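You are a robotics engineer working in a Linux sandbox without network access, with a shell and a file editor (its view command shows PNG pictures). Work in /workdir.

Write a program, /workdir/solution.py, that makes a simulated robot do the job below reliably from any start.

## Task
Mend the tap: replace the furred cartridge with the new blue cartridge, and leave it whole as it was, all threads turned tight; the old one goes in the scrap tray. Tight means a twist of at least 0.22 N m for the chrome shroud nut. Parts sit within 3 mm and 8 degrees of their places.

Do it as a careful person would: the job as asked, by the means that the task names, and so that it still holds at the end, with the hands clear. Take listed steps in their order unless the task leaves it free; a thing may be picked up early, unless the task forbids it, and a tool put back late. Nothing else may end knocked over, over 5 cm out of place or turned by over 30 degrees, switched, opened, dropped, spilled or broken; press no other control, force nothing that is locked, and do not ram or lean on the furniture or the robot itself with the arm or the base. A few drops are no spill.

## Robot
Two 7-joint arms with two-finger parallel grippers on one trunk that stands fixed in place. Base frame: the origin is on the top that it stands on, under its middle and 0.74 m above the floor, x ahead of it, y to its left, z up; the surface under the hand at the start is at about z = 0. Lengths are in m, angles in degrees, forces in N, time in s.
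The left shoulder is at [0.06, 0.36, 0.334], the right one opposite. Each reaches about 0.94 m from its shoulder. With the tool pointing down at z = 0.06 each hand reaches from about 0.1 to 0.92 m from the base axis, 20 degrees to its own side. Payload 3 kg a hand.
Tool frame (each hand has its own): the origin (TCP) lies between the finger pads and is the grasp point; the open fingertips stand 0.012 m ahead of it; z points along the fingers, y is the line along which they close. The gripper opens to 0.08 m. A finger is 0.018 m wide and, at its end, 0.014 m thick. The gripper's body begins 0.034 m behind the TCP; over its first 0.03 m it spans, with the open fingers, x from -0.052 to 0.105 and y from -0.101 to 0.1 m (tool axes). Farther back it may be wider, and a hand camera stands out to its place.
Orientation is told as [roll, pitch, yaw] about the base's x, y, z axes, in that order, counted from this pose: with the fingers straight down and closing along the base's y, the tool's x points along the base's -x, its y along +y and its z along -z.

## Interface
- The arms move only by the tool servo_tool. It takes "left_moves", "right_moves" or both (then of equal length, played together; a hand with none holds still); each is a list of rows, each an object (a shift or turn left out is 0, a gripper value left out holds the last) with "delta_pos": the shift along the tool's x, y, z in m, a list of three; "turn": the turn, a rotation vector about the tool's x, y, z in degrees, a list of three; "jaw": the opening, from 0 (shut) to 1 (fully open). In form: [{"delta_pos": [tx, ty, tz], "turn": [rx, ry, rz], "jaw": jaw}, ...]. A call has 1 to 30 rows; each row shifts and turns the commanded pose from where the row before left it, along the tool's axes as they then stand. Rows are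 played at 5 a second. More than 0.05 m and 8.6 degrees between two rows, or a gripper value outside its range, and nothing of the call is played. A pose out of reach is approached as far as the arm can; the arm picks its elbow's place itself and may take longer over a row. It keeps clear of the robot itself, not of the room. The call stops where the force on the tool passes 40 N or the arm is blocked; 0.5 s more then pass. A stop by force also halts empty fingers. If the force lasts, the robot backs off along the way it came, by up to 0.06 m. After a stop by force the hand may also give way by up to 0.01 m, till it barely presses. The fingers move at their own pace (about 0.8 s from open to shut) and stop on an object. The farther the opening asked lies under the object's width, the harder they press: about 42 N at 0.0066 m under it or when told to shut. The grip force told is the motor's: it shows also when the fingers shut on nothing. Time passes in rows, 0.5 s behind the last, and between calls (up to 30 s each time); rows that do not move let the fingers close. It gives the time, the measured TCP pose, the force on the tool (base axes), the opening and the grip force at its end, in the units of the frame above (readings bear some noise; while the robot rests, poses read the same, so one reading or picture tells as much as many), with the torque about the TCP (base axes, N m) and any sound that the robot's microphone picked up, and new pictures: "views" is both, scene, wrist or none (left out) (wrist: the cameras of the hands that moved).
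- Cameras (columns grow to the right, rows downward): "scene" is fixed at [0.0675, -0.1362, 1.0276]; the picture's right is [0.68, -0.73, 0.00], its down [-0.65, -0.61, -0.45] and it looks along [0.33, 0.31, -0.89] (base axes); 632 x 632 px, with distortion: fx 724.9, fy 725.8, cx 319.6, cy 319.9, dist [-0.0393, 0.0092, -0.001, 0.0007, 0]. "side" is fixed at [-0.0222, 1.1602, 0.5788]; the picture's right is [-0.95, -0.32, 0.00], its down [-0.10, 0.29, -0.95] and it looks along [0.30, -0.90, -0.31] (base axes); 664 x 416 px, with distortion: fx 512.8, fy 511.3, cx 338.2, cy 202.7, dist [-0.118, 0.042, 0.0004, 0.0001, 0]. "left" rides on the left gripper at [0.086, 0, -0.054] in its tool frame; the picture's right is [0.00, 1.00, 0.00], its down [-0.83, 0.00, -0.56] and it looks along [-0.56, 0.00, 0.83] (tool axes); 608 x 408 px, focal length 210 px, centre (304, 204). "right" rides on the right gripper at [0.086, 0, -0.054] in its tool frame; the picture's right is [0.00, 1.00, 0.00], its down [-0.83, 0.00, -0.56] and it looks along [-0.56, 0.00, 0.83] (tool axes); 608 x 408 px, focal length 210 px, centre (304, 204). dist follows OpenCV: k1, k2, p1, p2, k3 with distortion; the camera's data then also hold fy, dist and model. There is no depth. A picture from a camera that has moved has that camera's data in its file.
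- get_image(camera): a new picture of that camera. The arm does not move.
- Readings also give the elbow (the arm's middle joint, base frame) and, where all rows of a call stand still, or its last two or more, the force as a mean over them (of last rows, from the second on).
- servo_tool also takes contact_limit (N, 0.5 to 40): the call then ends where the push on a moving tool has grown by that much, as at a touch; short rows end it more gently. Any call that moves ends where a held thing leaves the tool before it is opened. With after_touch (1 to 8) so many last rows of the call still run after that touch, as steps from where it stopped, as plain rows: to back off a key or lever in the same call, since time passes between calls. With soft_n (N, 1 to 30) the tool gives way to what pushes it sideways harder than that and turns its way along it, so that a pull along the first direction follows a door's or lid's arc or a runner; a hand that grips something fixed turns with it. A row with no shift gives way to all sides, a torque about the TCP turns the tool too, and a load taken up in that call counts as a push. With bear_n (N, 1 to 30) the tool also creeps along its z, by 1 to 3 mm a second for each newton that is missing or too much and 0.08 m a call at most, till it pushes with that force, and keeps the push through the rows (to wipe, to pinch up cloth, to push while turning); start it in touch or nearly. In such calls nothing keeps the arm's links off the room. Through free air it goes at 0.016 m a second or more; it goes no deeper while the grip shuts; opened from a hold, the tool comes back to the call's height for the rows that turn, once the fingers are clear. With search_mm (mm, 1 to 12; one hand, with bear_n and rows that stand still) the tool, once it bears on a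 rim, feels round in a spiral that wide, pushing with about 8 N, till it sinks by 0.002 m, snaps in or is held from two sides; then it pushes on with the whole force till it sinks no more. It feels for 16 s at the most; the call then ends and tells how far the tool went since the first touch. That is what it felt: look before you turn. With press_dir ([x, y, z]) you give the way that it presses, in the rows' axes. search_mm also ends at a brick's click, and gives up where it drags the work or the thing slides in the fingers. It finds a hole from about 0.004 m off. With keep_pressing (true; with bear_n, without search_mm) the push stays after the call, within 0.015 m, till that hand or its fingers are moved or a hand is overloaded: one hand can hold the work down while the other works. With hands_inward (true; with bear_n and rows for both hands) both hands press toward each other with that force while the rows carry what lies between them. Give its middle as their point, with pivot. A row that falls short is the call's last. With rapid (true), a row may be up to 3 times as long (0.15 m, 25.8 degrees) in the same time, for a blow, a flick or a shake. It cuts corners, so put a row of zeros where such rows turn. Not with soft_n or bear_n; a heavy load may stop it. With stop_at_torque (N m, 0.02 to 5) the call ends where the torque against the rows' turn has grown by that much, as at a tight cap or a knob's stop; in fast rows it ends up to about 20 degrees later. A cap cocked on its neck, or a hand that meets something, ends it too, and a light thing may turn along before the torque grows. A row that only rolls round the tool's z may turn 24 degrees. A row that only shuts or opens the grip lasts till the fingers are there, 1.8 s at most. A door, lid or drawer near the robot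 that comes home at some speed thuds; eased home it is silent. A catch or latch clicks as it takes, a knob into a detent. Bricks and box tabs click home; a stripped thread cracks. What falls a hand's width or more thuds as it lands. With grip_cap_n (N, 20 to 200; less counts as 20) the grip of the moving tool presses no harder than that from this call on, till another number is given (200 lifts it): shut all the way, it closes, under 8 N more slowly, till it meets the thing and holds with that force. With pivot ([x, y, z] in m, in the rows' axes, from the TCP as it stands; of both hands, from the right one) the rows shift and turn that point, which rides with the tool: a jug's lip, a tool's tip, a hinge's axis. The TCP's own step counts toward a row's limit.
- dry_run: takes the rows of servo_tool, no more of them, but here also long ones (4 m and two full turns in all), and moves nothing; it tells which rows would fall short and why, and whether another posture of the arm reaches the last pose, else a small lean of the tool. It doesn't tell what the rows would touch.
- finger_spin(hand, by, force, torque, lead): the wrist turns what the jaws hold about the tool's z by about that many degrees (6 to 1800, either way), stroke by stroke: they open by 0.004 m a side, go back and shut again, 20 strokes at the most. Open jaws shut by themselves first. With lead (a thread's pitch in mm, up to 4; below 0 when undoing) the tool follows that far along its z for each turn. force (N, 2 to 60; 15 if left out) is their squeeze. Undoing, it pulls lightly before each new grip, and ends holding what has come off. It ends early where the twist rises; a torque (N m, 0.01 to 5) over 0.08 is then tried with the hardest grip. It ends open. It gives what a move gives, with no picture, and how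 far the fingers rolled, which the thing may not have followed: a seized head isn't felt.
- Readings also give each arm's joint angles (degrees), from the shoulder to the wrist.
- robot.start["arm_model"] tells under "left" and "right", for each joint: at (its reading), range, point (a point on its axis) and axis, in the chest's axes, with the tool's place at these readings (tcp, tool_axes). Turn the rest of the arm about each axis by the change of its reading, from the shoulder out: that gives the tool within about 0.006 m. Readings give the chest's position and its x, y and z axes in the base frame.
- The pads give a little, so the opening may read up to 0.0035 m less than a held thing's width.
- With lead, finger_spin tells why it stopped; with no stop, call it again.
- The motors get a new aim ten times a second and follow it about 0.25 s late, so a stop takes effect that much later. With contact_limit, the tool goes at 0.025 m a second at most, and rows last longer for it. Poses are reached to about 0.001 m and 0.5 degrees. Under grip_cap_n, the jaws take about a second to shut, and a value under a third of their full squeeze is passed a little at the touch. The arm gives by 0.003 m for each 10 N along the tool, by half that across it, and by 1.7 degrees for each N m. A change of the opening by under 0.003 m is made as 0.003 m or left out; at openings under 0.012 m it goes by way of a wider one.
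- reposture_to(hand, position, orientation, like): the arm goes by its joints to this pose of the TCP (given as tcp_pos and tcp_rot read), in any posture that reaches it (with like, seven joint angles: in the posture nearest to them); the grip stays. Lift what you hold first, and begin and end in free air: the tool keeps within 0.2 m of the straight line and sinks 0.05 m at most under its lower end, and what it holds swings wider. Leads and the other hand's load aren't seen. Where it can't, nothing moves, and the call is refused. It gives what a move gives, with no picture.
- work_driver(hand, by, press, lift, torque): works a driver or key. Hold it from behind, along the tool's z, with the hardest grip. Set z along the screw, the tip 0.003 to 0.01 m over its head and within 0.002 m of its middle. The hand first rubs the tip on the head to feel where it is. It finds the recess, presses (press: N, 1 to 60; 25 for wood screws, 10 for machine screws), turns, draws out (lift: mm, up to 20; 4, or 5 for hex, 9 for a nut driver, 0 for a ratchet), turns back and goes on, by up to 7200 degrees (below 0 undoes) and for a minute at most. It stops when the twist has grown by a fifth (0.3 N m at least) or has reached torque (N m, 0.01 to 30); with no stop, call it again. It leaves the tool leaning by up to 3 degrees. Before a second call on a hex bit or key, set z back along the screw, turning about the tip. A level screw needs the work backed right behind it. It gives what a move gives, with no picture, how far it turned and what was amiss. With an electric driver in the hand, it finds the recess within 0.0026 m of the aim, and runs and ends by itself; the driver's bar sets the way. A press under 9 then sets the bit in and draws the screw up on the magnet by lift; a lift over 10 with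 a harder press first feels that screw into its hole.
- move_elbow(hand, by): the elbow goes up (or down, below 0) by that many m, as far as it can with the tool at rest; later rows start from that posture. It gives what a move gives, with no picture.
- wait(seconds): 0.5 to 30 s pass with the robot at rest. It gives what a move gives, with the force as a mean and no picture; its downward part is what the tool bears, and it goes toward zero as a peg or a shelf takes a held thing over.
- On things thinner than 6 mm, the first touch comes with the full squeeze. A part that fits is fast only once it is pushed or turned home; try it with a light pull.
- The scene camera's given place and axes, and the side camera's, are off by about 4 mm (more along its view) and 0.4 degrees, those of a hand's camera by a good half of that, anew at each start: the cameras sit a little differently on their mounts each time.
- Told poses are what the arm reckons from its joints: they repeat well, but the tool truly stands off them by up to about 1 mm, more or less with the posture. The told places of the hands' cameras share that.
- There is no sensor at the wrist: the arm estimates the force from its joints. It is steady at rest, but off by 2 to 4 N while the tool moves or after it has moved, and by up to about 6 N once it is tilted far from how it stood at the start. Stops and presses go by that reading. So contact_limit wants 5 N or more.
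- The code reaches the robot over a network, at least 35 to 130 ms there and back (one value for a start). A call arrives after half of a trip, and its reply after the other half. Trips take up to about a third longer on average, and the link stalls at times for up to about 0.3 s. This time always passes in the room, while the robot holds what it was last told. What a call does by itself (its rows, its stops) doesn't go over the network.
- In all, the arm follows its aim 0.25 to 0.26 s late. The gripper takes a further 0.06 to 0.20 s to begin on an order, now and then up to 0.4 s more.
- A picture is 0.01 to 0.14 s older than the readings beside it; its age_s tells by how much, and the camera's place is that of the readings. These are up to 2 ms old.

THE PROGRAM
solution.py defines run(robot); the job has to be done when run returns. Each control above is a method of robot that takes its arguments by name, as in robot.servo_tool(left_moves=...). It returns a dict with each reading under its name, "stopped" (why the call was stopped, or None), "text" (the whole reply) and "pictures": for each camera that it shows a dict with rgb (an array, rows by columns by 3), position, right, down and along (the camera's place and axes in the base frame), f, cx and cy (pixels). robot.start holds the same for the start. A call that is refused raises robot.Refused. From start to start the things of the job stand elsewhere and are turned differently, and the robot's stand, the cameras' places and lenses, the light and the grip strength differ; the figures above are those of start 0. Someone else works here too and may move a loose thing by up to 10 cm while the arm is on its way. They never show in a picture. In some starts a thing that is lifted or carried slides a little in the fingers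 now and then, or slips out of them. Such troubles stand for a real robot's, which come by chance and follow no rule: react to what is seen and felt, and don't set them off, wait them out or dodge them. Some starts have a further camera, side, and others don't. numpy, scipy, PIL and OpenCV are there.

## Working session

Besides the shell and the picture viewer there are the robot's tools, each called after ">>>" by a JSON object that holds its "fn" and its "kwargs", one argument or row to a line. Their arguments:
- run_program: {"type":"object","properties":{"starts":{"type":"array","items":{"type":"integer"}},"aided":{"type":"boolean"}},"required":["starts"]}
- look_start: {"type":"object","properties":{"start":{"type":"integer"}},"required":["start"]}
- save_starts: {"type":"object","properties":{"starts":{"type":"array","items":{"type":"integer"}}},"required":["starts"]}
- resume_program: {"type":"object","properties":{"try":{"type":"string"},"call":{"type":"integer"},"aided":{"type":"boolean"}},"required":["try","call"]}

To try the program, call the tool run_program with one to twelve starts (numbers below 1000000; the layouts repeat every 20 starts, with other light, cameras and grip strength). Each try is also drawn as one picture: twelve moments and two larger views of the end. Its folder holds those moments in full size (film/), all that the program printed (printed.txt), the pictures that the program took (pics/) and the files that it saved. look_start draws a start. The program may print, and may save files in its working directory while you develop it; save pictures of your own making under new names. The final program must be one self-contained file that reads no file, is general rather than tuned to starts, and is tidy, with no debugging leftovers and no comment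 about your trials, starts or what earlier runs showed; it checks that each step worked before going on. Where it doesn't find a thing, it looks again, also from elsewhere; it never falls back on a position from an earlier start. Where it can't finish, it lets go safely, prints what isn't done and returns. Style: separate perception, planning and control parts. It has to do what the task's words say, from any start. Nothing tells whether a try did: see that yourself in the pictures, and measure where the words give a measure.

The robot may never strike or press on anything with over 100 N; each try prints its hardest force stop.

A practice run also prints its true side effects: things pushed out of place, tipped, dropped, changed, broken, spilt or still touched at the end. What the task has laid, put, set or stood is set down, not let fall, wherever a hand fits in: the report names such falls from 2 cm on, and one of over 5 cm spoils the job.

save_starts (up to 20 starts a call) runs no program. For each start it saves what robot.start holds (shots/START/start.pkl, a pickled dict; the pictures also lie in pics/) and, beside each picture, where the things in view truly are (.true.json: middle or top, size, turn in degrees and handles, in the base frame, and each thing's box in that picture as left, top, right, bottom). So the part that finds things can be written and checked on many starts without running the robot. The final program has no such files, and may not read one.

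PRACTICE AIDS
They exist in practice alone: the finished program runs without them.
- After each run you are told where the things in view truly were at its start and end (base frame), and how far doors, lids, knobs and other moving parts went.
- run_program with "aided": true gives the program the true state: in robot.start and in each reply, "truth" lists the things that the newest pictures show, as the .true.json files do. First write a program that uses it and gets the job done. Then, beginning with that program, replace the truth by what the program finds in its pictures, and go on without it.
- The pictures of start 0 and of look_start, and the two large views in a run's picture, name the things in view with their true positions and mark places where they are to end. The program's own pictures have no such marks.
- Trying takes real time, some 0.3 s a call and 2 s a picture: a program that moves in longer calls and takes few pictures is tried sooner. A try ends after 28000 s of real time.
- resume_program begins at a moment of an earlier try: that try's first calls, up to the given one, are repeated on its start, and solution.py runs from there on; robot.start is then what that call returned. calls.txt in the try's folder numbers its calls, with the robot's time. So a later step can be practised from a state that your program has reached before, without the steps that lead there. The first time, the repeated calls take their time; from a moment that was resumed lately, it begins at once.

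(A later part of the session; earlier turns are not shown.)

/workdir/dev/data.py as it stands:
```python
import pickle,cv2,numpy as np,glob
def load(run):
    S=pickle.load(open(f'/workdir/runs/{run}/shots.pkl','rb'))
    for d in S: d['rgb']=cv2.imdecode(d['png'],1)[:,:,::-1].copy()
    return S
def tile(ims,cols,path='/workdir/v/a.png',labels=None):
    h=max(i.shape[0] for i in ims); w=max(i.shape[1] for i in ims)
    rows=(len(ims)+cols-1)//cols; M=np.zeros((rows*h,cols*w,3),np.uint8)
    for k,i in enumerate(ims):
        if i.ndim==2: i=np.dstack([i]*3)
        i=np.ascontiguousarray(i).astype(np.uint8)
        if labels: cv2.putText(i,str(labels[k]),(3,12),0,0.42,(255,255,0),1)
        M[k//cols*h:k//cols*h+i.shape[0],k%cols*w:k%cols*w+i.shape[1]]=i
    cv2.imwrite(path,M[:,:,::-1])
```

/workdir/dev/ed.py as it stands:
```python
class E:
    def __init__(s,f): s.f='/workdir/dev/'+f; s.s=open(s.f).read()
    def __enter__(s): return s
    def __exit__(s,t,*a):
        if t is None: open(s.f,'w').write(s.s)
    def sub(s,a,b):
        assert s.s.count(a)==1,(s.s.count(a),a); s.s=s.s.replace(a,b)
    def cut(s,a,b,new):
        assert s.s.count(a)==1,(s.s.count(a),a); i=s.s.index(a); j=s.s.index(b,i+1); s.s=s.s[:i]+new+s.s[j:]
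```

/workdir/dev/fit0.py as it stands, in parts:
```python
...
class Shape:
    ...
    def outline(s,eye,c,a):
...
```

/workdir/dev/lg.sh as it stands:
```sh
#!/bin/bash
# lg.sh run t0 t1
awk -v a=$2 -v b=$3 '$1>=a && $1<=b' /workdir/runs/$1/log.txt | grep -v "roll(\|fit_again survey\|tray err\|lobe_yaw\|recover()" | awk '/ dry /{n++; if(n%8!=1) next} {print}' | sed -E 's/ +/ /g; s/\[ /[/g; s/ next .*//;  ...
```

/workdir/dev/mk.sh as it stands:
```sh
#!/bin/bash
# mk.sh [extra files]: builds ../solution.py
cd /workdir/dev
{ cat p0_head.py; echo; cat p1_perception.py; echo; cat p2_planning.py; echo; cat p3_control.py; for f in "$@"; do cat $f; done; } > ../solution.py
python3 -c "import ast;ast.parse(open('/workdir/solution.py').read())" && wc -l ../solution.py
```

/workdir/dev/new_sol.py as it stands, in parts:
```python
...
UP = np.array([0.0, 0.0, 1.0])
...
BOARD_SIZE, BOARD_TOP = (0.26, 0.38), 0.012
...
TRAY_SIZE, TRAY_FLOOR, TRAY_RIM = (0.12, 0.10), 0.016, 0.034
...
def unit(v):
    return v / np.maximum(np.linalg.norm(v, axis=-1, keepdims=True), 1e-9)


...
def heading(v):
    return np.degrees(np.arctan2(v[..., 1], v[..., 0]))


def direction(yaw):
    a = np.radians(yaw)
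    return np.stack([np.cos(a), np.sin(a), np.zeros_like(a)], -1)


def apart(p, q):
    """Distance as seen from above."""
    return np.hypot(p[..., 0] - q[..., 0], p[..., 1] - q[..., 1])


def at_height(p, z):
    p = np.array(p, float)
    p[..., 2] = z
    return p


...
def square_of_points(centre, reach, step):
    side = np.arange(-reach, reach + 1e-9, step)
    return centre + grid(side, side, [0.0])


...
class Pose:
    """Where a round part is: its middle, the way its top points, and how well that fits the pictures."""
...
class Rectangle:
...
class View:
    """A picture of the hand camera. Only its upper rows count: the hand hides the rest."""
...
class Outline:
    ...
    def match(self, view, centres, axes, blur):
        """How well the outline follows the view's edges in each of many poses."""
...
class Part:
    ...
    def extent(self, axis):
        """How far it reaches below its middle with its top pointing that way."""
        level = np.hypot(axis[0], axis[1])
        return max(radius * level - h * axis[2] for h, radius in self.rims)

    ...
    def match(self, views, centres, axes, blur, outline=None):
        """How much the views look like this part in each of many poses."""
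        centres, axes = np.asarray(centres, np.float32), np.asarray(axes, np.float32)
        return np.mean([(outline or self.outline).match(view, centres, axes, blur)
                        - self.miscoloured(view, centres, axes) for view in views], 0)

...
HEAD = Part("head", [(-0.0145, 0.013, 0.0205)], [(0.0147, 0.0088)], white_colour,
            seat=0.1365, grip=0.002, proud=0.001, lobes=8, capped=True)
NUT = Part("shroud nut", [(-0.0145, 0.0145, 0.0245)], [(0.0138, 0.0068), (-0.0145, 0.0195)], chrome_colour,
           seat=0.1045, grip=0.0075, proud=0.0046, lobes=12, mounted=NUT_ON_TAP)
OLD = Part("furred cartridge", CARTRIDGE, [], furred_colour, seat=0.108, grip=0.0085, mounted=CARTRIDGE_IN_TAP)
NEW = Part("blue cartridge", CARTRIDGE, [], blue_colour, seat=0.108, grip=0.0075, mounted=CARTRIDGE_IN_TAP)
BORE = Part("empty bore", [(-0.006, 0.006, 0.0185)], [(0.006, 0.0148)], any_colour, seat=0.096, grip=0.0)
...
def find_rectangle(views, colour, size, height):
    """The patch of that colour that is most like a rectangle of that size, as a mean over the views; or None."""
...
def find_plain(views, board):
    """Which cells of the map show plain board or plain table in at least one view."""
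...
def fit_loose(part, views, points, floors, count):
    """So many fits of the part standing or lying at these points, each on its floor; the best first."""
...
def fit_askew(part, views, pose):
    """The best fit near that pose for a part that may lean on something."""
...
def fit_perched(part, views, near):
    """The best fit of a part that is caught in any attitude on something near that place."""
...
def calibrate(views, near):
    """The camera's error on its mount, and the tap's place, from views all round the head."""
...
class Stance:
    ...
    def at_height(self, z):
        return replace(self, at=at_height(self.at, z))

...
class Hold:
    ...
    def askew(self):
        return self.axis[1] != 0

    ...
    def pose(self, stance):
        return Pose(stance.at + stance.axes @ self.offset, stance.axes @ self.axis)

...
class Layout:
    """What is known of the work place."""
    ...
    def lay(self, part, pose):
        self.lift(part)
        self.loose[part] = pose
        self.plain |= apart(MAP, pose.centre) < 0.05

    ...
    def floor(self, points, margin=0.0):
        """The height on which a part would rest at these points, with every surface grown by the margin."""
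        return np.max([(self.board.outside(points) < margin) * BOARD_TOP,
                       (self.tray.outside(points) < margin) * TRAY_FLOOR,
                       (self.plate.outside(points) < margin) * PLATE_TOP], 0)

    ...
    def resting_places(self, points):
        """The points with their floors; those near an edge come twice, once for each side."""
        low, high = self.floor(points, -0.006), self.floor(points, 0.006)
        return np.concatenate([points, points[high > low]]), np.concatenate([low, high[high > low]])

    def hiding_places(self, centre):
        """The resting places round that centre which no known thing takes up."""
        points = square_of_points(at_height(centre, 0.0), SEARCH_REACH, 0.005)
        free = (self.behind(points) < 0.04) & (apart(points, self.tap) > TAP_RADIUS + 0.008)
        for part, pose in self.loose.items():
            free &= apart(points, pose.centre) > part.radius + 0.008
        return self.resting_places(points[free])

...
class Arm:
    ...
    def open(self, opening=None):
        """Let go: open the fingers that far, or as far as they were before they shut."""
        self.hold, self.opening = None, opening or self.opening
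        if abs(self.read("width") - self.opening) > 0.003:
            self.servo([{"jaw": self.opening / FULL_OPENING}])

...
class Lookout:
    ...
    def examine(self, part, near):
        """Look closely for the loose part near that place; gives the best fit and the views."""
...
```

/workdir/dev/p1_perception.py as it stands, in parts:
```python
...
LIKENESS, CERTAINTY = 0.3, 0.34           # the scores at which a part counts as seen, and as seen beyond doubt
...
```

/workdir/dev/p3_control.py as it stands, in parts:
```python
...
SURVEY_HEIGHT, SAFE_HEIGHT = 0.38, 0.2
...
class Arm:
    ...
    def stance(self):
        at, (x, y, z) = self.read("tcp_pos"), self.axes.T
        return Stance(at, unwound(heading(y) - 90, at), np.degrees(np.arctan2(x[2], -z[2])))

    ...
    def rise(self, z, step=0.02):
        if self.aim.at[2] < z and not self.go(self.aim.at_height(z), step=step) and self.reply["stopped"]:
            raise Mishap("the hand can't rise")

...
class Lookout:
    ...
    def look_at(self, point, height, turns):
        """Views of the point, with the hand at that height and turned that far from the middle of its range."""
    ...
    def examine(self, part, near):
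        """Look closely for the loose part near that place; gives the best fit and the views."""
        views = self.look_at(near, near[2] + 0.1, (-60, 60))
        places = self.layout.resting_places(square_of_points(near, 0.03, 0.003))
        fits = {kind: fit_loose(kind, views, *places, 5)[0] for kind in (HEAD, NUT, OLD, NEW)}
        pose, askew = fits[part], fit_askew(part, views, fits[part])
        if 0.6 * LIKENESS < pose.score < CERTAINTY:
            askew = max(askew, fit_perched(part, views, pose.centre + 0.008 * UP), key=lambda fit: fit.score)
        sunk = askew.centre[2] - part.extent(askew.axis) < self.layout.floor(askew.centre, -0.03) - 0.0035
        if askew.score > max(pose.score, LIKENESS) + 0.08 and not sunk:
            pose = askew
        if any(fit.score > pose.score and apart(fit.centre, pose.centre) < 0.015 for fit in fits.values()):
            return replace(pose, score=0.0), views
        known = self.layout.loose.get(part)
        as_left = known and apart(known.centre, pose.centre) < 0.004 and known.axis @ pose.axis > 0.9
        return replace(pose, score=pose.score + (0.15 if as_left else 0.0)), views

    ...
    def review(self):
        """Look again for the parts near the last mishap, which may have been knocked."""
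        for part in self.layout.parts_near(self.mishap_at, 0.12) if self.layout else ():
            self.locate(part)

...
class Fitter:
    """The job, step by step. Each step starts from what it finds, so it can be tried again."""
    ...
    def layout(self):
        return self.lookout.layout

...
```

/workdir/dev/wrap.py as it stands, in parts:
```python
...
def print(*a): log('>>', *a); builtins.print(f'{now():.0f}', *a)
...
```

View /workdir/v/nut269.png

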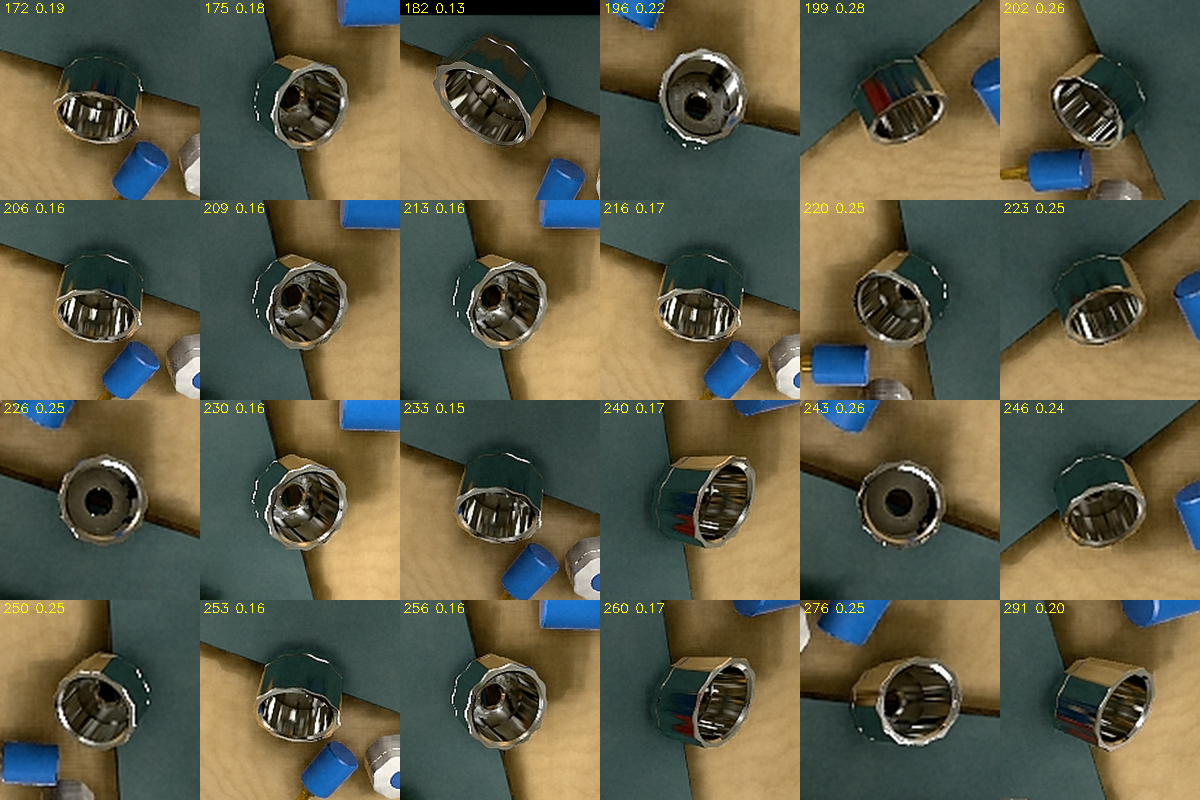

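```bash
cd /workdir/dev; cp ../solution.py new_sol.py; cat > z5.py <<'E'
import sys, json, glob, os, time, numpy as np
from PIL import Image
from new_sol import *
np.set_printoptions(precision=1, suppress=True, linewidth=200)
run = '/workdir/runs/075_start269'
def load(f):
    d = json.load(open(f)); d['rgb'] = np.array(Image.open(f[:-5] + '.png').convert('RGB')); return d
fs = sorted(glob.glob(run + '/pics/*_right.json'), key=lambda f: int(os.path.basename(f).split('_')[0]))[1:]
V = [View(load(f), np.zeros(6)) for f in fs[:7]]
mount, tap = calibrate(V, np.array([0.385, -0.03, 0]))
board = find_rectangle(V[:3], board_colour, BOARD_SIZE, BOARD_TOP); tray = find_rectangle(V[:3], tray_colour, TRAY_SIZE, 0.03)
L = Layout(board, tray, tap, find_plain(V[:3], board), [BORE, OLD])
def views(*ns): return [View(load(f'{run}/pics/{n:03d}_right.json'), mount) for n in ns]
def s(p): return f'{p.centre*1000} lean {p.lean:.0f} hd {heading(p.axis):.0f} score {p.score:.2f}'
if __name__ == '__main__':
    print(mount * 1000, board)
    for tri in ((196, 199, 202), (220, 223, 226), (243, 246, 250)):
        print('search', tri, [s(p) for p in fit_loose(NUT, views(*tri), *L.hiding_places(np.array([0.24, 0.04, 0])), 16)[:3]])
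    for pair in ((206, 209), (213, 216), (230, 233), (253, 256)):
        vs = views(*pair); near = np.array([0.217, 0.056, 0.024])
        places = L.resting_places(square_of_points(near, 0.03, 0.003))
        fits = {k: fit_loose(k, vs, *places, 5)[0] for k in (HEAD, NUT, OLD, NEW)}
        print(pair); [print('  ', k.name, s(p)) for k, p in fits.items()]
        print('   askew', s(fit_askew(NUT, vs, fits[NUT])))
        t = time.time(); p = fit_perched(NUT, vs, fits[NUT].centre + 0.008 * UP); print('   perched', s(p), f'{time.time() - t:.1f}s', 'low', (p.centre[2] - NUT.extent(p.axis)) * 1000)
        p = fit_perched(NUT, vs, near); print('   perched at truth', s(p), 'outline only', np.mean([NUT.outline.match(v, p.centre[None], p.axis[None], 0.6) for v in vs]))
E
./py z5.py
```

```text
[ 0.  -0.6  1.6  4.1 -3.8 -0.5] Rectangle(centre=array([0.4, 0.1, 0. ]), yaw=np.float64(0.0), size=(0.26, 0.38))
search (196, 199, 202) ['[189.  -33.1  14.5] lean 180 hd 0 score 0.30', '[183.9 -32.9  14.5] lean 0 hd 0 score 0.21', '[212.7  55.3  26.5] lean 180 hd 0 score 0.21']
search (220, 223, 226) ['[188.3 -32.7  14.5] lean 180 hd 0 score 0.29', '[210.2  55.6  14.5] lean 180 hd 0 score 0.26', '[324.9  21.1  36.5] lean 90 hd 4 score 0.20']
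search (243, 246, 250) ['[187.9 -33.1  14.5] lean 180 hd 0 score 0.32', '[213.3  55.5  14.5] lean 180 hd 0 score 0.28', '[215.2  56.7  14.5] lean 0 hd 0 score 0.21']
(206, 209)
   head [213.4  58.3  14.7] lean 180 hd 0 score 0.05
   shroud nut [209.4  59.2  14.5] lean 180 hd 0 score 0.23
   furred cartridge [205.6  37.8  13.9] lean 90 hd -74 score 0.17
   blue cartridge [180.4  15.5  13.9] lean 90 hd 0 score 0.21
   askew [217.8  57.1  23.3] lean 155 hd 3 score 0.37
   perched [218.1  57.3  23.6] lean 154 hd 3 score 0.38 4.5s low -0.16560804075603508
   perched at truth [218.1  57.3  23.4] lean 154 hd 3 score 0.38 outline only 0.3854857
(213, 216)
   head [213.4  59.   14.7] lean 180 hd 0 score 0.06
   shroud nut [209.5  58.8  14.5] lean 180 hd 0 score 0.24
   furred cartridge [201.4  68.3  13.9] lean 90 hd 96 score 0.19
   blue cartridge [180.4  14.1  13.9] lean 90 hd -12 score 0.21
   askew [211.9  60.6  21.7] lean 161 hd 62 score 0.29
   perched [218.2  57.3  23. ] lean 153 hd -0 score 0.36 4.5s low -1.0257979665213093
   perched at truth [218.3  57.3  23.1] lean 153 hd 0 score 0.37 outline only 0.36615384
(230, 233)
   head [206.5  64.   20.5] lean 90 hd -175 score 0.08
   shroud nut [209.1  59.   14.5] lean 180 hd 0 score 0.25
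   furred cartridge [201.9  68.9  13.9] lean 90 hd 95 score 0.18
   blue cartridge [182.7  16.6  13.9] lean 90 hd 3 score 0.19
   askew [211.7  57.5  17.1] lean 169 hd -7 score 0.30
   perched [217.4  57.2  22.8] lean 156 hd 1 score 0.33 4.5s low -0.41579649267984437
   perched at truth [217.5  57.2  22.4] lean 156 hd -0 score 0.33 outline only 0.35138535
(253, 256)
   head [206.9  55.4  14.7] lean 180 hd 0 score 0.13
   shroud nut [209.8  57.6  14.5] lean 180 hd 0 score 0.26
   furred cartridge [202.1  65.3  13.9] lean 90 hd 94 score 0.18
   blue cartridge [180.5  14.3  13.9] lean 90 hd -2 score 0.23
   askew [211.3  57.9  17.9] lean 171 hd 21 score 0.29
   perched [218.1  57.3  22.9] lean 153 hd 2 score 0.36 4.6s low -0.989418209688172
   perched at truth [218.1  57.4  22.9] lean 154 hd 4 score 0.36 outline only 0.37431544
```

```bash
cd /workdir/dev; cat > z6.py <<'E'
import sys, glob, pickle, cv2, numpy as np, time
from new_sol import *
NAMES = {HEAD: 'white tap head', NUT: 'chrome shroud nut', OLD: 'furred cartridge', NEW: 'blue cartridge'}
np.set_printoptions(precision=1, suppress=True, linewidth=200)
def pairs(f):
    S = pickle.load(open(f, 'rb')); T = {}; i = 0
    for d in S: T.update(d['truth']); d['T'] = dict(T)
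    while i < len(S) - 1:
        tag = S[i]['tag'].split('/')[-1]
        if tag.startswith('examine(') and S[i + 1]['tag'] == S[i]['tag']:
            yield tag, S[i:i + 2]; i += 2
        else: i += 1
def aim(ds):
    # the point that both views were aimed at: about 0.45 ahead per unit of height
    pts = []
    for d in ds:
        eye = np.array(d['position']); z = d['tcp'][2] - 0.1
        ahead = unit(at_height(d['tcp'] - eye, 0.0)); pts.append(at_height(eye + 0.45 * (eye[2] - z) * ahead, z))
    return np.mean(pts, 0)
def one(f):
    out = []
    for tag, ds in pairs(f):
        part = next(p for p in NAMES if f'({p.name},' in tag); T = ds[-1]['T']
        if not all(k in T for k in (NAMES[part], 'tap parts board', 'scrap tray', 'pillar tap body')): continue
        near = aim(ds); true = np.array(T[NAMES[part]]['centre']); tilt = T[NAMES[part]]['tilt']
        here = NAMES[part] in ds[-1]['truth'] and apart(true, near) < 0.045
        if here and min(abs(tilt - a) for a in (0, 90, 180)) < 8: continue
        if here: near = true
        for d in ds: d['rgb'] = cv2.imdecode(d['png'], 1)[:, :, ::-1].copy()
        V = [View(d, d['mount']) for d in ds]
        tap = at_height(np.array(T['pillar tap body']['centre']) + 0.0275 * direction(T['pillar tap body']['yaw'] + 90.), 0.0)
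        L = Layout(Rectangle(at_height(T['tap parts board']['centre'], 0), T['tap parts board']['yaw'] + 90., BOARD_SIZE), Rectangle(at_height(T['scrap tray']['centre'], 0), T['scrap tray']['yaw'] + 0., TRAY_SIZE), tap, None, [BORE])
        places = L.resting_places(square_of_points(near, 0.03, 0.003))
        fits = {k: fit_loose(k, V, *places, 5)[0] for k in NAMES}
        p = fits[part]; a = fit_askew(part, V, p); b = fit_perched(part, V, p.centre + 0.008 * UP); a = max(a, b, key=lambda x: x.score)
        low = a.centre[2] - part.extent(a.axis) - L.floor(a.centre, -0.03)
        rival = max([x.score for k, x in fits.items() if k is not part and apart(x.centre, a.centre) < 0.015] + [0])
        out.append(f"{'TRUE ' if np.linalg.norm(a.centre - true) < 0.006 else 'false'} {part.name[:6]:6} {a.score:.2f} level {p.score:.2f} rival {rival:.2f} lean {a.lean:.0f} true {tilt:.0f} low {low*1000:.0f} err {np.linalg.norm(a.centre - true)*1000:.0f} fromtap {(a.centre - tap)*1000} {f[14:-10]} t{ds[0]['t']:.0f}")
    return out
if __name__ == '__main__':
    from multiprocessing import Pool
    with Pool(2) as p: R = sum(p.map(one, sorted(glob.glob('/workdir/runs/0[456]*_start*/shots.pkl')), 1), [])
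    open('z6.txt', 'w').write('\n'.join(R) + '\n'); print(len(R))
E
time timeout 560 ./py z6.py; grep -c ^TRUE z6.txt; grep ^TRUE z6.txt | sort -k3 -n | head -30; echo; grep -c ^false z6.txt; grep ^false z6.txt | sort -k3 -rn | head -40
```

```text
real	9m20.010s
user	0m0.529s
sys	0m0.061s
grep: z6.txt: No such file or directory
grep: z6.txt: No such file or directory
grep: z6.txt: No such file or directory
grep: z6.txt: No such file or directory
```

```bash
cd /workdir/dev; pkill -f z6.py; sed -i "s|    with Pool(2) as p: R = sum.*|    R = []\n    with Pool(2) as p, open('z6.txt', 'w') as o:\n        for r in p.imap_unordered(one, sorted(glob.glob('/workdir/runs/0[56]*_start*/shots.pkl'))[::-1]):\n            R += r; o.write(''.join(x + '\\\\n' for x in r)); o.flush()|; s|    open('z6.txt', 'w').write.*|    print(len(R))|; s|^NAMES = |cv2.setNumThreads(1)\nNAMES = |" z6.py; tail -8 z6.py; export OMP_NUM_THREADS=1 OPENBLAS_NUM_THREADS=1; time ./py z6.py
```

```text
    return out
if __name__ == '__main__':
    from multiprocessing import Pool
    R = []
    with Pool(2) as p, open('z6.txt', 'w') as o:
        for r in p.imap_unordered(one, sorted(glob.glob('/workdir/runs/0[56]*_start*/shots.pkl'))[::-1]):
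            R += r; o.write(''.join(x + '\n' for x in r)); o.flush()
    print(len(R))
Still running in the background as job /tmp/bash_jobs.1000/13337b350552 (pid 11567).
```

```bash
cd /workdir/dev; wc -l z6.txt; grep -c ^TRUE z6.txt; grep ^TRUE z6.txt | sort -k3 -n | head -16 | cut -c1-150; echo; grep -c ^false z6.txt; grep ^false z6.txt | sort -k3 -rn | head -36 | cut -c1-150
```

```text
106 z6.txt
21
TRUE  blue c 0.50 level 0.15 rival 0.07 lean 1 true 0 low -1 err 1 fromtap [-112.9  151.4   41.1] 051_start70 t56
TRUE  blue c 0.52 level 0.14 rival 0.00 lean 2 true 0 low -1 err 1 fromtap [-126.   111.7   41.5] 056_start134 t56
TRUE  blue c 0.55 level 0.51 rival 0.00 lean 1 true 0 low -1 err 1 fromtap [-126.2  111.8   41.2] 056_start134 t294
TRUE  blue c 0.56 level 0.42 rival 0.00 lean 87 true 90 low -3 err 2 fromtap [-318.6  -59.4   11.9] 064_start251 t821
TRUE  blue c 0.57 level 0.55 rival 0.00 lean 2 true 0 low -1 err 1 fromtap [-116.1  213.1   41.7] 056_start148 t303
TRUE  blue c 0.58 level 0.56 rival 0.00 lean 2 true 0 low -1 err 1 fromtap [-116.2  213.    41.5] 056_start148 t58
TRUE  shroud 0.41 level 0.18 rival 0.00 lean 176 true 180 low -4 err 3 fromtap [-102.   -27.2   24.4] 060_start150 t540
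TRUE  shroud 0.42 level 0.26 rival 0.22 lean 134 true 137 low -3 err 4 fromtap [-71.  -59.6  36.3] 059_start150 t421
TRUE  shroud 0.44 level 0.25 rival 0.18 lean 134 true 137 low -2 err 2 fromtap [-69.8 -59.7  38.1] 060_start150 t406
TRUE  shroud 0.44 level 0.26 rival 0.14 lean 135 true 137 low -4 err 5 fromtap [-71.  -60.7  35.3] 059_start150 t435
TRUE  shroud 0.44 level 0.27 rival 0.18 lean 134 true 137 low -4 err 5 fromtap [-71.  -60.5  35.3] 059_start150 t407
TRUE  shroud 0.45 level 0.26 rival 0.10 lean 135 true 137 low -2 err 2 fromtap [-70.  -59.8  37.8] 060_start150 t463
TRUE  shroud 0.45 level 0.28 rival 0.13 lean 137 true 137 low -1 err 2 fromtap [-70.5 -60.3  38. ] 060_start150 t420
TRUE  shroud 0.46 level 0.28 rival 0.19 lean 138 true 138 low -1 err 1 fromtap [-71.3 -53.2  38.3] 059_start150 t589
TRUE  shroud 0.47 level 0.27 rival 0.14 lean 140 true 137 low 2 err 1 fromtap [-70.7 -60.6  40.5] 059_start150 t563
TRUE  shroud 0.48 level 0.18 rival 0.01 lean 5 true 0 low -3 err 3 fromtap [-217.8   10.6   13.2] 054_start90 t534

85
false shroud 0.39 level 0.37 rival 0.67 lean 177 true 180 low 11 err 377 fromtap [-120.7  -66.9   26.3] 051_start70 t895
false shroud 0.39 level 0.37 rival 0.67 lean 176 true 180 low 10 err 378 fromtap [-120.9  -66.5   26.7] 051_start70 t1559
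false shroud 0.33 level 0.18 rival 0.00 lean 113 true 180 low -12 err 263 fromtap [138.4 -57.1  15.9] 061_start150 t1225
false shroud 0.32 level 0.17 rival 0.20 lean 116 true 90 low -8 err 100 fromtap [-145.4  -70.2   20.3] 051_start74 t1070
false shroud 0.31 level 0.16 rival 0.00 lean 80 true 180 low -8 err 566 fromtap [ 52.7 158.9  30.4] 051_start70 t1042
false shroud 0.31 level 0.15 rival 0.00 lean 53 true 180 low 2 err 259 fromtap [135.1 -62.3  30.4] 061_start150 t1240
false head   0.31 level 0.18 rival 0.00 lean 94 true 4 low -10 err 135 fromtap [-136.2  -80.6   10.9] 058_start152 t226
false shroud 0.30 level 0.19 rival 0.00 lean 121 true 180 low -8 err 91 fromtap [-143.4  -71.4   20.5] 051_start74 t899
false shroud 0.30 level 0.18 rival 0.00 lean 83 true 180 low -4 err 566 fromtap [ 50.8 158.5  34.5] 051_start70 t1488
false shroud 0.30 level 0.17 rival 0.00 lean 95 true 180 low 0 err 262 fromtap [132.1  12.6  26. ] 059_start150 t1185
false shroud 0.30 level 0.16 rival 0.00 lean 78 true 180 low -21 err 273 fromtap [ 53.8 163.9  17.7] 059_start150 t1170
false head   0.30 level 0.16 rival 0.30 lean 130 true 24 low 10 err 44 fromtap [-131.   -35.4   33.7] 061_start150 t1024
false shroud 0.29 level 0.21 rival 0.00 lean 87 true 180 low -10 err 269 fromtap [ 52.4 161.   27.7] 059_start150 t1265
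false shroud 0.29 level 0.19 rival 0.20 lean 115 true 180 low -11 err 92 fromtap [-146.4  -74.8   17.6] 051_start74 t827
false shroud 0.29 level 0.15 rival 0.00 lean 86 true 180 low -2 err 433 fromtap [141.2  14.1  23.4] 051_start70 t796
false shroud 0.29 level 0.15 rival 0.00 lean 141 true 180 low -7 err 383 fromtap [153.8 -40.5  19.2] 051_start70 t572
false shroud 0.29 level 0.13 rival 0.00 lean 122 true 180 low -2 err 451 fromtap [81.  42.4 26.7] 051_start70 t1944
false shroud 0.28 level 0.24 rival 0.00 lean 78 true 180 low -24 err 284 fromtap [ 61.1 172.3  15.1] 061_start150 t1401
false shroud 0.28 level 0.19 rival 0.12 lean 121 true 180 low 5 err 415 fromtap [-54.   -4.6  45.1] 051_start70 t2102
false shroud 0.28 level 0.18 rival 0.00 lean 122 true 180 low 9 err 450 fromtap [77.7 41.  37.1] 051_start70 t1903
false shroud 0.28 level 0.17 rival 0.00 lean 67 true 180 low -15 err 362 fromtap [141.3 -58.8  13.7] 051_start70 t366
false shroud 0.28 level 0.16 rival 0.00 lean 103 true 180 low -20 err 267 fromtap [136.9  13.7   7. ] 059_start150 t813
false shroud 0.28 level 0.15 rival 0.09 lean 74 true 180 low -8 err 474 fromtap [121.3  60.9  19.5] 051_start70 t1240
false shroud 0.28 level 0.14 rival 0.00 lean 89 true 180 low 5 err 430 fromtap [135.1  12.6  30.1] 051_start70 t754
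false shroud 0.27 level 0.21 rival 0.10 lean 78 true 180 low -12 err 320 fromtap [134.7 146.3  15. ] 059_start150 t829
false shroud 0.27 level 0.16 rival 0.00 lean 87 true 180 low 4 err 430 fromtap [135.9  12.7  29.2] 051_start70 t1228
false shroud 0.27 level 0.06 rival 0.00 lean 84 true 180 low -4 err 423 fromtap [-297.5 -154.9   22.3] 051_start70 t2206
false shroud 0.26 level 0.22 rival 0.00 lean 90 true 180 low 9 err 586 fromtap [ 98.7 176.2  33.5] 051_start70 t2130
false shroud 0.26 level 0.22 rival 0.00 lean 87 true 180 low -4 err 211 fromtap [  20.9 -197.    21.4] 059_start150 t1136
false shroud 0.26 level 0.18 rival 0.00 lean 85 true 180 low 39 err 421 fromtap [103.    7.   65.1] 051_start70 t1932
false shroud 0.26 level 0.16 rival 0.48 lean 76 true 180 low -8 err 244 fromtap [  7.6 163.1  31.4] 059_start150 t924
false shroud 0.26 level 0.14 rival 0.00 lean 83 true 180 low 31 err 419 fromtap [102.9   5.6  57. ] 051_start70 t1666
false shroud 0.26 level 0.13 rival 0.00 lean 90 true 0 low 30 err 72 fromtap [-170.1  -21.8   54.4] 054_start90 t499
false shroud 0.26 level 0.13 rival 0.00 lean 132 true 180 low 6 err 357 fromtap [135.2 -62.6  34.1] 051_start70 t1075
false shroud 0.26 level 0.12 rival 0.00 lean 84 true 180 low -18 err 473 fromtap [122.5  59.4   8.4] 051_start70 t766
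false shroud 0.25 level 0.23 rival 0.00 lean 86 true 180 low -1 err 589 fromtap [103.5 179.   24.1] 051_start70 t2141
```

```bash
cd /workdir/dev; pkill -f z6.py; wc -l z6.txt; grep ^false z6.txt | awk '{for(i=1;i<=NF;i++){if($i=="level")s=$(i-1); if($i=="rival")r=$(i+1); if($i=="low")l=$(i+1)} if (l>-3.6 && r<s) print s}' | sort -rn | head -5 | tr '\n' ' '; echo; ./py - <<'E'
from ed import E
with E('p3_control.py') as e:
    e.sub("if askew.score > max(pose.score, LIKENESS) + 0.08 and not sunk:", "if askew.score > max(pose.score + 0.08, CERTAINTY) and not sunk:")
E
cat > cl.py <<'E'
import sys
run, a, b = sys.argv[1], int(sys.argv[2]), int(sys.argv[3])
t0 = 0; out = []
for l in (l.split() for l in open(f'/workdir/runs/{run}/calls.txt')):
    t = float(l[1]); k = {'servo_tool': 's', 'dry_run': 'd', 'get_image': 'I', 'reposture_to': 'R'}[l[3]]
    if a <= int(l[0]) <= b: out.append((f'[{l[0]}@{t:.0f}]' if int(l[0]) % 5 == 0 else '') + (k + f'{t - t0:.1f}' if k in 'sR' else k))
    t0 = t
print(' '.join(out))
E
./py cl.py 075_start269 135 185; echo; ./py cl.py 075_start273 55 125; echo; ./py cl.py 075_start278 55 135; cat drop.py
```

```text
186 z6.txt
0.31 0.30 0.30 0.29 0.29 
[135@226]s4.8 d s1.9 s1.3 s1.2 [140@232]s1.8 R2.1 d s3.3 s1.0 [145@239]I d s4.9 I d [150@248]s2.3 I d s5.0 I [155@257]s3.6 d s4.1 I d [160@266]s4.0 I d s4.1 I [165@270]d s2.9 I d s5.0 [170@279]I d s4.7 I d [175@291]s3.1 I d s4.9 I [180@303]d s1.7 I d s4.9 [185@310]I

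[55@89]s4.1 I d s4.2 I [60@94]d s3.4 I d s6.6 [65@104]I s1.1 s4.0 s3.4 s1.4 [70@117]s3.2 d s4.3 s1.2 s1.0 [75@128]s4.1 d s2.8 s1.1 s0.9 [80@134]s1.0 s1.0 s0.9 s2.6 s1.8 [85@142]R1.8 d s3.4 s0.9 I [90@147]d s4.8 I s3.5 d [95@159]s3.7 I d s4.0 I [100@163]d s4.2 I d s2.9 [105@171]I d s4.7 I d [110@181]s4.8 I d s3.4 I [115@188]d s4.7 I d s1.8 [120@196]I d s5.0 I d [125@203]d

[55@92]d s4.8 I d s5.1 [60@102]I s4.7 R2.0 d s3.7 [65@114]s1.0 I d s4.9 I [70@122]d s1.3 s6.7 I s3.3 [75@138]s4.5 s1.0 s1.9 R2.8 d [80@148]s4.0 I d s5.0 I [85@157]s3.9 d s4.0 I d [90@166]s4.2 I d s4.0 s1.1 [95@172]I d s3.6 I d [100@181]s4.9 I d s2.5 I [105@190]s3.4 s1.0 s1.9 s4.4 s3.2 [110@202]s1.2 s1.5 I s2.9 R2.0 [115@208]d s3.5 I d s5.1 [120@217]I d s4.4 I s3.5 [125@229]s1.1 s1.6 s4.9 s3.2 s1.0 [130@241]s1.6 I d s3.3 I [135@246]d
HAZARD, MOST = 0.03, 1
def inject(f):
    A = f.arm; rng = np.random.default_rng(int(abs(A.robot.start['right_tcp_pos'][0]) * 1e4 + np.asarray(A.robot.start['pictures']['right']['rgb']).sum() % 1000))
    count = {}; servo = A.servo
    def lossy(rows, **k):
        key = A.hold and (A.hold.part.name, CTX[0])
        if key and count.get(key, 0) < MOST and not k:
            for i, row in enumerate(rows[:27]):
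                if row and rng.random() < HAZARD:
                    count[key] = count.get(key, 0) + 1
                    hold, A.hold = A.hold, None
                    servo(rows[:i] + [dict(row, jaw=min(1, (2 * hold.part.radius + 0.01) / 0.08))] + rows[i + 1:i + 2])
                    log('DROP', key, show(A.stance)); servo([{}] * 3)
                    A.resync(); raise Mishap(f'INJECTED drop of the {hold.part.name}')
        return servo(rows, **k)
    A.servo = lossy
```

```bash
cd /workdir/dev; cat > y2.py <<'E'


_attempt = Fitter.attempt; _n = [0]
def attempt(self, step):
    _n[0] += 1
    if _n[0] == 1:
        K = self.lookout; K.mount = np.array([0, -0.6, 1.6, 4.1, -3.8, -0.5]) / 1000; self.first_lobe = 0.0
        at = self.arm.stance.at; self.arm.open(0.067); self.arm.rise(SURVEY_HEIGHT)
        views = K.look_at(np.array([0.355, 0.065, 0.012]), SURVEY_HEIGHT, (-105, -15, 75))
        board = find_rectangle(views, board_colour, BOARD_SIZE, BOARD_TOP)
        K.layout = Layout(board, find_rectangle(views, tray_colour, TRAY_SIZE, 0.03), np.array([0.385, -0.03, 0.0]), find_plain(views, board), [BORE, OLD])
        K.layout.lay(HEAD, Pose(np.array([0.187, -0.034, 0.0145]))); K.layout.lay(NEW, Pose(np.array([0.233, 0.045, 0.042])))
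        K.mishap_at = at; K.swing = 25.0; K.review()
    return _n[0] <= 3 or _attempt(self, step)
Fitter.attempt = attempt
E
./mk.sh wrap.py y2.py; ./py - <<'E'
import glob, os, numpy as np
from PIL import Image
from data import tile
def pics(run, lo, hi):
    fs = sorted(glob.glob(f'/workdir/runs/{run}/pics/*_right.png'), key=lambda f: int(os.path.basename(f).split('_')[0]))
    return [f for f in fs if lo <= int(os.path.basename(f).split('_')[0]) <= hi]
fs = pics('075_start273', 68, 105)[:6] + pics('075_start278', 72, 98)[:6]
tile([np.array(Image.open(f).convert('RGB').resize((456, 306))) for f in fs], 3, '/workdir/v/two.png', [f[18:26] + ' ' + os.path.basename(f) for f in fs])
E
```

```text
1762 ../solution.py
```

>>> {"fn": "resume_program", "kwargs": {
  "try": "075_start269",
  "call": 137,
  "aided": true
}}

```text
start 269: the program ran to its end; ended at 1000 s after 415 calls; force stops 0; side effects: none; picture: runs/076_start269/film.png
truly, at the start (base frame, m): blue cartridge middle [0.233, 0.045, 0.042], turned 122.0 degrees; chrome shroud nut middle [0.385, -0.03, 0.104], turned -90.0 degrees; white tap head middle [0.385, -0.03, 0.137], turned -90.0 degrees; scrap top [0.391, 0.134, 0.016], turned -142.0 degrees; pillar tap leaflet middle [0.614, 0.095, 0.133], turned -88.0 degrees; yellow t-shirt middle [0.437, -0.295, 0.022], its own corners (two of the hem, then the upper outer ends) [[0.386, -0.318, 0.003], [0.441, -0.289, 0.002], [0.469, -0.357, 0.001], [0.393, -0.18, 0.002]], the middle of its top edge [0.482, -0.26, 0.002], 22% lying open
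truly, at the end (base frame, m): blue cartridge middle [0.385, -0.029, 0.108], turned -72.0 degrees; chrome shroud nut middle [0.386, -0.029, 0.104], turned 178.0 degrees; white tap head middle [0.386, -0.029, 0.137], turned -157.0 degrees; furred cartridge middle [0.393, 0.135, 0.046], turned -80.0 degrees; scrap top [0.391, 0.134, 0.016], turned -142.0 degrees; scrap tray middle [0.391, 0.134, 0.023], turned -142.0 degrees; tap parts board middle [0.355, 0.065, 0.006], turned -90.0 degrees; pillar tap leaflet middle [0.614, 0.095, 0.133], turned -88.0 degrees; pillar tap body middle [0.358, -0.029, 0.057], turned -90.0 degrees; shortbread packet middle [0.41, 0.26, -0.145], turned -90.0 degrees; green tea carton middle [0.49, 0.265, -0.151], turned -90.0 degrees; mini purple jam jar middle [0.325, 0.265, -0.161], turned -90.0 degrees; gold coffee capsule middle [0.24, 0.26, -0.168], turned -90.0 degrees
327 Trying again: the shroud nut slipped out of the fingers.
601 Trying again: the fingers met something on their way to the blue cartridge.
898 The shroud nut took a twist of 0.79 N m.
1000 The tap is mended.
```

```bash
cd /workdir/dev; ./mk.sh; R=$(ls -t ../runs | head -1); echo $R; ./lg.sh $R 220 620 150 | grep -v "fit_again\| dry " | head -50
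```

```text
1656 ../solution.py
076_start269
 232.1 reposture right [12.5 -24.1 44.5 128.9 17.7 69.7 -120. ] -> [61.6 -16.5 1. 129.4 0. 67.2 -105.6] None
 255.2 fit_loose examine NEW at [194.3 16.4 13.9] lean 90 score 0.02 err [39.3 1.4 -0.1] tilt 90
 255.2 fit_askew examine NEW at [180.1 10.6 14. ] lean 90 score 0.46 err [25.1 -4.4 0. ] tilt 90 
 255.2 take_off(NUT)
 283.2 fit_loose locate NUT at [216.2 58.1 14.5] lean 0 score 0.20 err [-0.8 2.1 -9.5] tilt 153
 295.5 fit_loose examine NUT at [209.4 58.7 14.5] lean 180 score 0.25 err [-7.6 2.7 -9.5] tilt 153
 295.5 fit_perched examine NUT at [218.5 56.8 24.1] lean 153 score 0.34 err [1.5 0.8 0.1] tilt 153 [4.6s]
 309.1 fit_loose examine NUT at [218.9 57. 14.5] lean 0 score 0.21 err [1.9 1. -9.5] tilt 153
 309.1 fit_perched examine NUT at [218. 57.2 23. ] lean 153 score 0.37 err [1. 1.2 -1. ] tilt 153 [5.0s]
 309.1 move(NUT,.,.)
 309.1 take_loose(NUT,.,.,<[214.6 57.1 34.2] y183 t-15>)
 324.3 shut_on(NUT) -> . <[213.5 56.5 34.1] y183 t-15> w 49.5 F [1.3 -0.7 -2. ]
 325.8 set_down(<[255.9 67.6 43.7] y63 t35>)
 325.8 note [213.8 57.1 133.8] ['stopped in row 4 (right hand): the held thing left the tool; the commanded pose is now the measured one']
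 327.0 >> Trying again: the NUT slipped out of the fingers.
 339.3 fit_loose examine head at [187.6 -34. 14.5] lean 0 score 0.62 err [0.6 0. -0.5] tilt 0
 339.3 fit_loose examine NUT at [187.8 -34.6 14.5] lean 180 score 0.34 err [-26.2 -89.6 -8.5] tilt 157
 343.3 reposture right [20.8 -46.1 36.4 144.2 25.9 77. 17.9] -> [63.5 -36.2 2. 145.7 1. 70.3 40.9] None
 354.1 fit_loose examine NEW at [156.3 15.3 13.9] lean 90 score 0.60 err [1.3 0.3 -0.1] tilt 90
 357.7 take_off(NUT)
 383.6 fit_loose locate NUT at [210.9 55.5 14.5] lean 180 score 0.31 err [-3.1 0.5 -8.5] tilt 157
 395.3 fit_loose examine NUT at [208.4 55.3 14.5] lean 180 score 0.25 err [-5.6 0.3 -8.5] tilt 157
 395.3 fit_askew examine NUT at [210.3 56.8 18.8] lean 171 score 0.32 err [-3.7 1.8 -4.2] tilt 157 
 395.3 fit_perched examine NUT at [211.5 56.1 21.2] lean 172 score 0.35 err [-2.5 1.1 -1.8] tilt 157 [4.5s]
 408.4 fit_loose examine NUT at [207.8 55.5 14.5] lean 180 score 0.26 err [-6.2 0.5 -8.5] tilt 157
 408.4 fit_perched examine NUT at [211.1 55.3 22.9] lean 171 score 0.35 err [-2.9 0.3 -0.1] tilt 157 [4.4s]
 408.4 move(NUT,.,.)
 408.4 take_loose(NUT,.,.,<[210.2 54.7 30.3] y44 t38>)
 424.6 shut_on(NUT) -> . <[210.3 55.4 32.6] y44 t38> w 51.1 F [-1.2 -4.4 3.5]
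 426.4 set_down(<[247.3 78.8 41.5] y59 t-28>)
 433.9 feel_down(0.0415,0.0140) -> True <[247.4 79.9 40.9] y59 t-28> w 48.4 F [-2.1 -1.6 -1.6]
 439.7 reposture right [124.4 -42.5 -51.2 143.5 -55.3 49. 46.8] -> [78.2 -26.6 -10.7 147.4 -16.5 32.2 20.4] None
 450.2 fit_loose examine head at [266.2 78.9 32.5] lean 90 score 0.28 err [79.2 112.9 17.5] tilt 0
 450.2 fit_loose examine NUT at [258.1 80.1 36.5] lean 90 score 0.45 err [0.1 1.1 -0.5] tilt 90
 450.2 move(NUT,.,.)
 450.2 take_loose(NUT,.,.,<[261.2 84.7 36.5] y236 t-23>)
 461.9 shut_on(NUT) -> . <[261.4 84.6 36.2] y236 t-23> w 49.5 F [2. -2.3 -2. ]
 463.5 set_down(<[253.6 57.1 41.6] y161 t37>)
 471.4 feel_down(0.0416,0.0140) -> True <[253.4 57.4 42.8] y161 t37> w 48.8 F [-1.7 -1.1 -2.1]
 481.8 fit_loose examine NUT at [242.1 60.8 26.5] lean 0 score 0.45 err [1.1 -0.2 -0.5] tilt 0
 481.8 scrap()
 511.2 fit_on_tap sight_tap OLD at [385.1 -29.6 108. ] lean 0 score 0.51 err [0.1 0.4 0. ] tilt 0 
 511.2 take_from_tap(OLD,.,.)
 520.0 shut_on(OLD) -> . <[384.7 -30. 117. ] y91 t0> w 26.5 F [0.2 -0.8 -1.8]
 523.7 set_down(<[391.5 134. 54.5] y101 t0>)
 530.6 feel_down(0.0545,0.0140) -> True <[392.4 134.5 62.3] y101 t-0> w 26.1 F [-0.2 -0.6 -1.1]
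 536.9 put_on(NEW)
 538.8 reposture right [129.9 18.1 -79.8 105.4 18.9 72.1 18.6] -> [62.1 4.5 -4.5 105.7 0.4 69.8 31.4] None
 551.9 fit_on_tap sight_tap bore 0.45 err [1.2 0.1] 
 560.8 fit_loose examine NEW at [155.9 15.1 13.9] lean 90 score 0.53 err [0.9 0.1 -0.1] tilt 90
```

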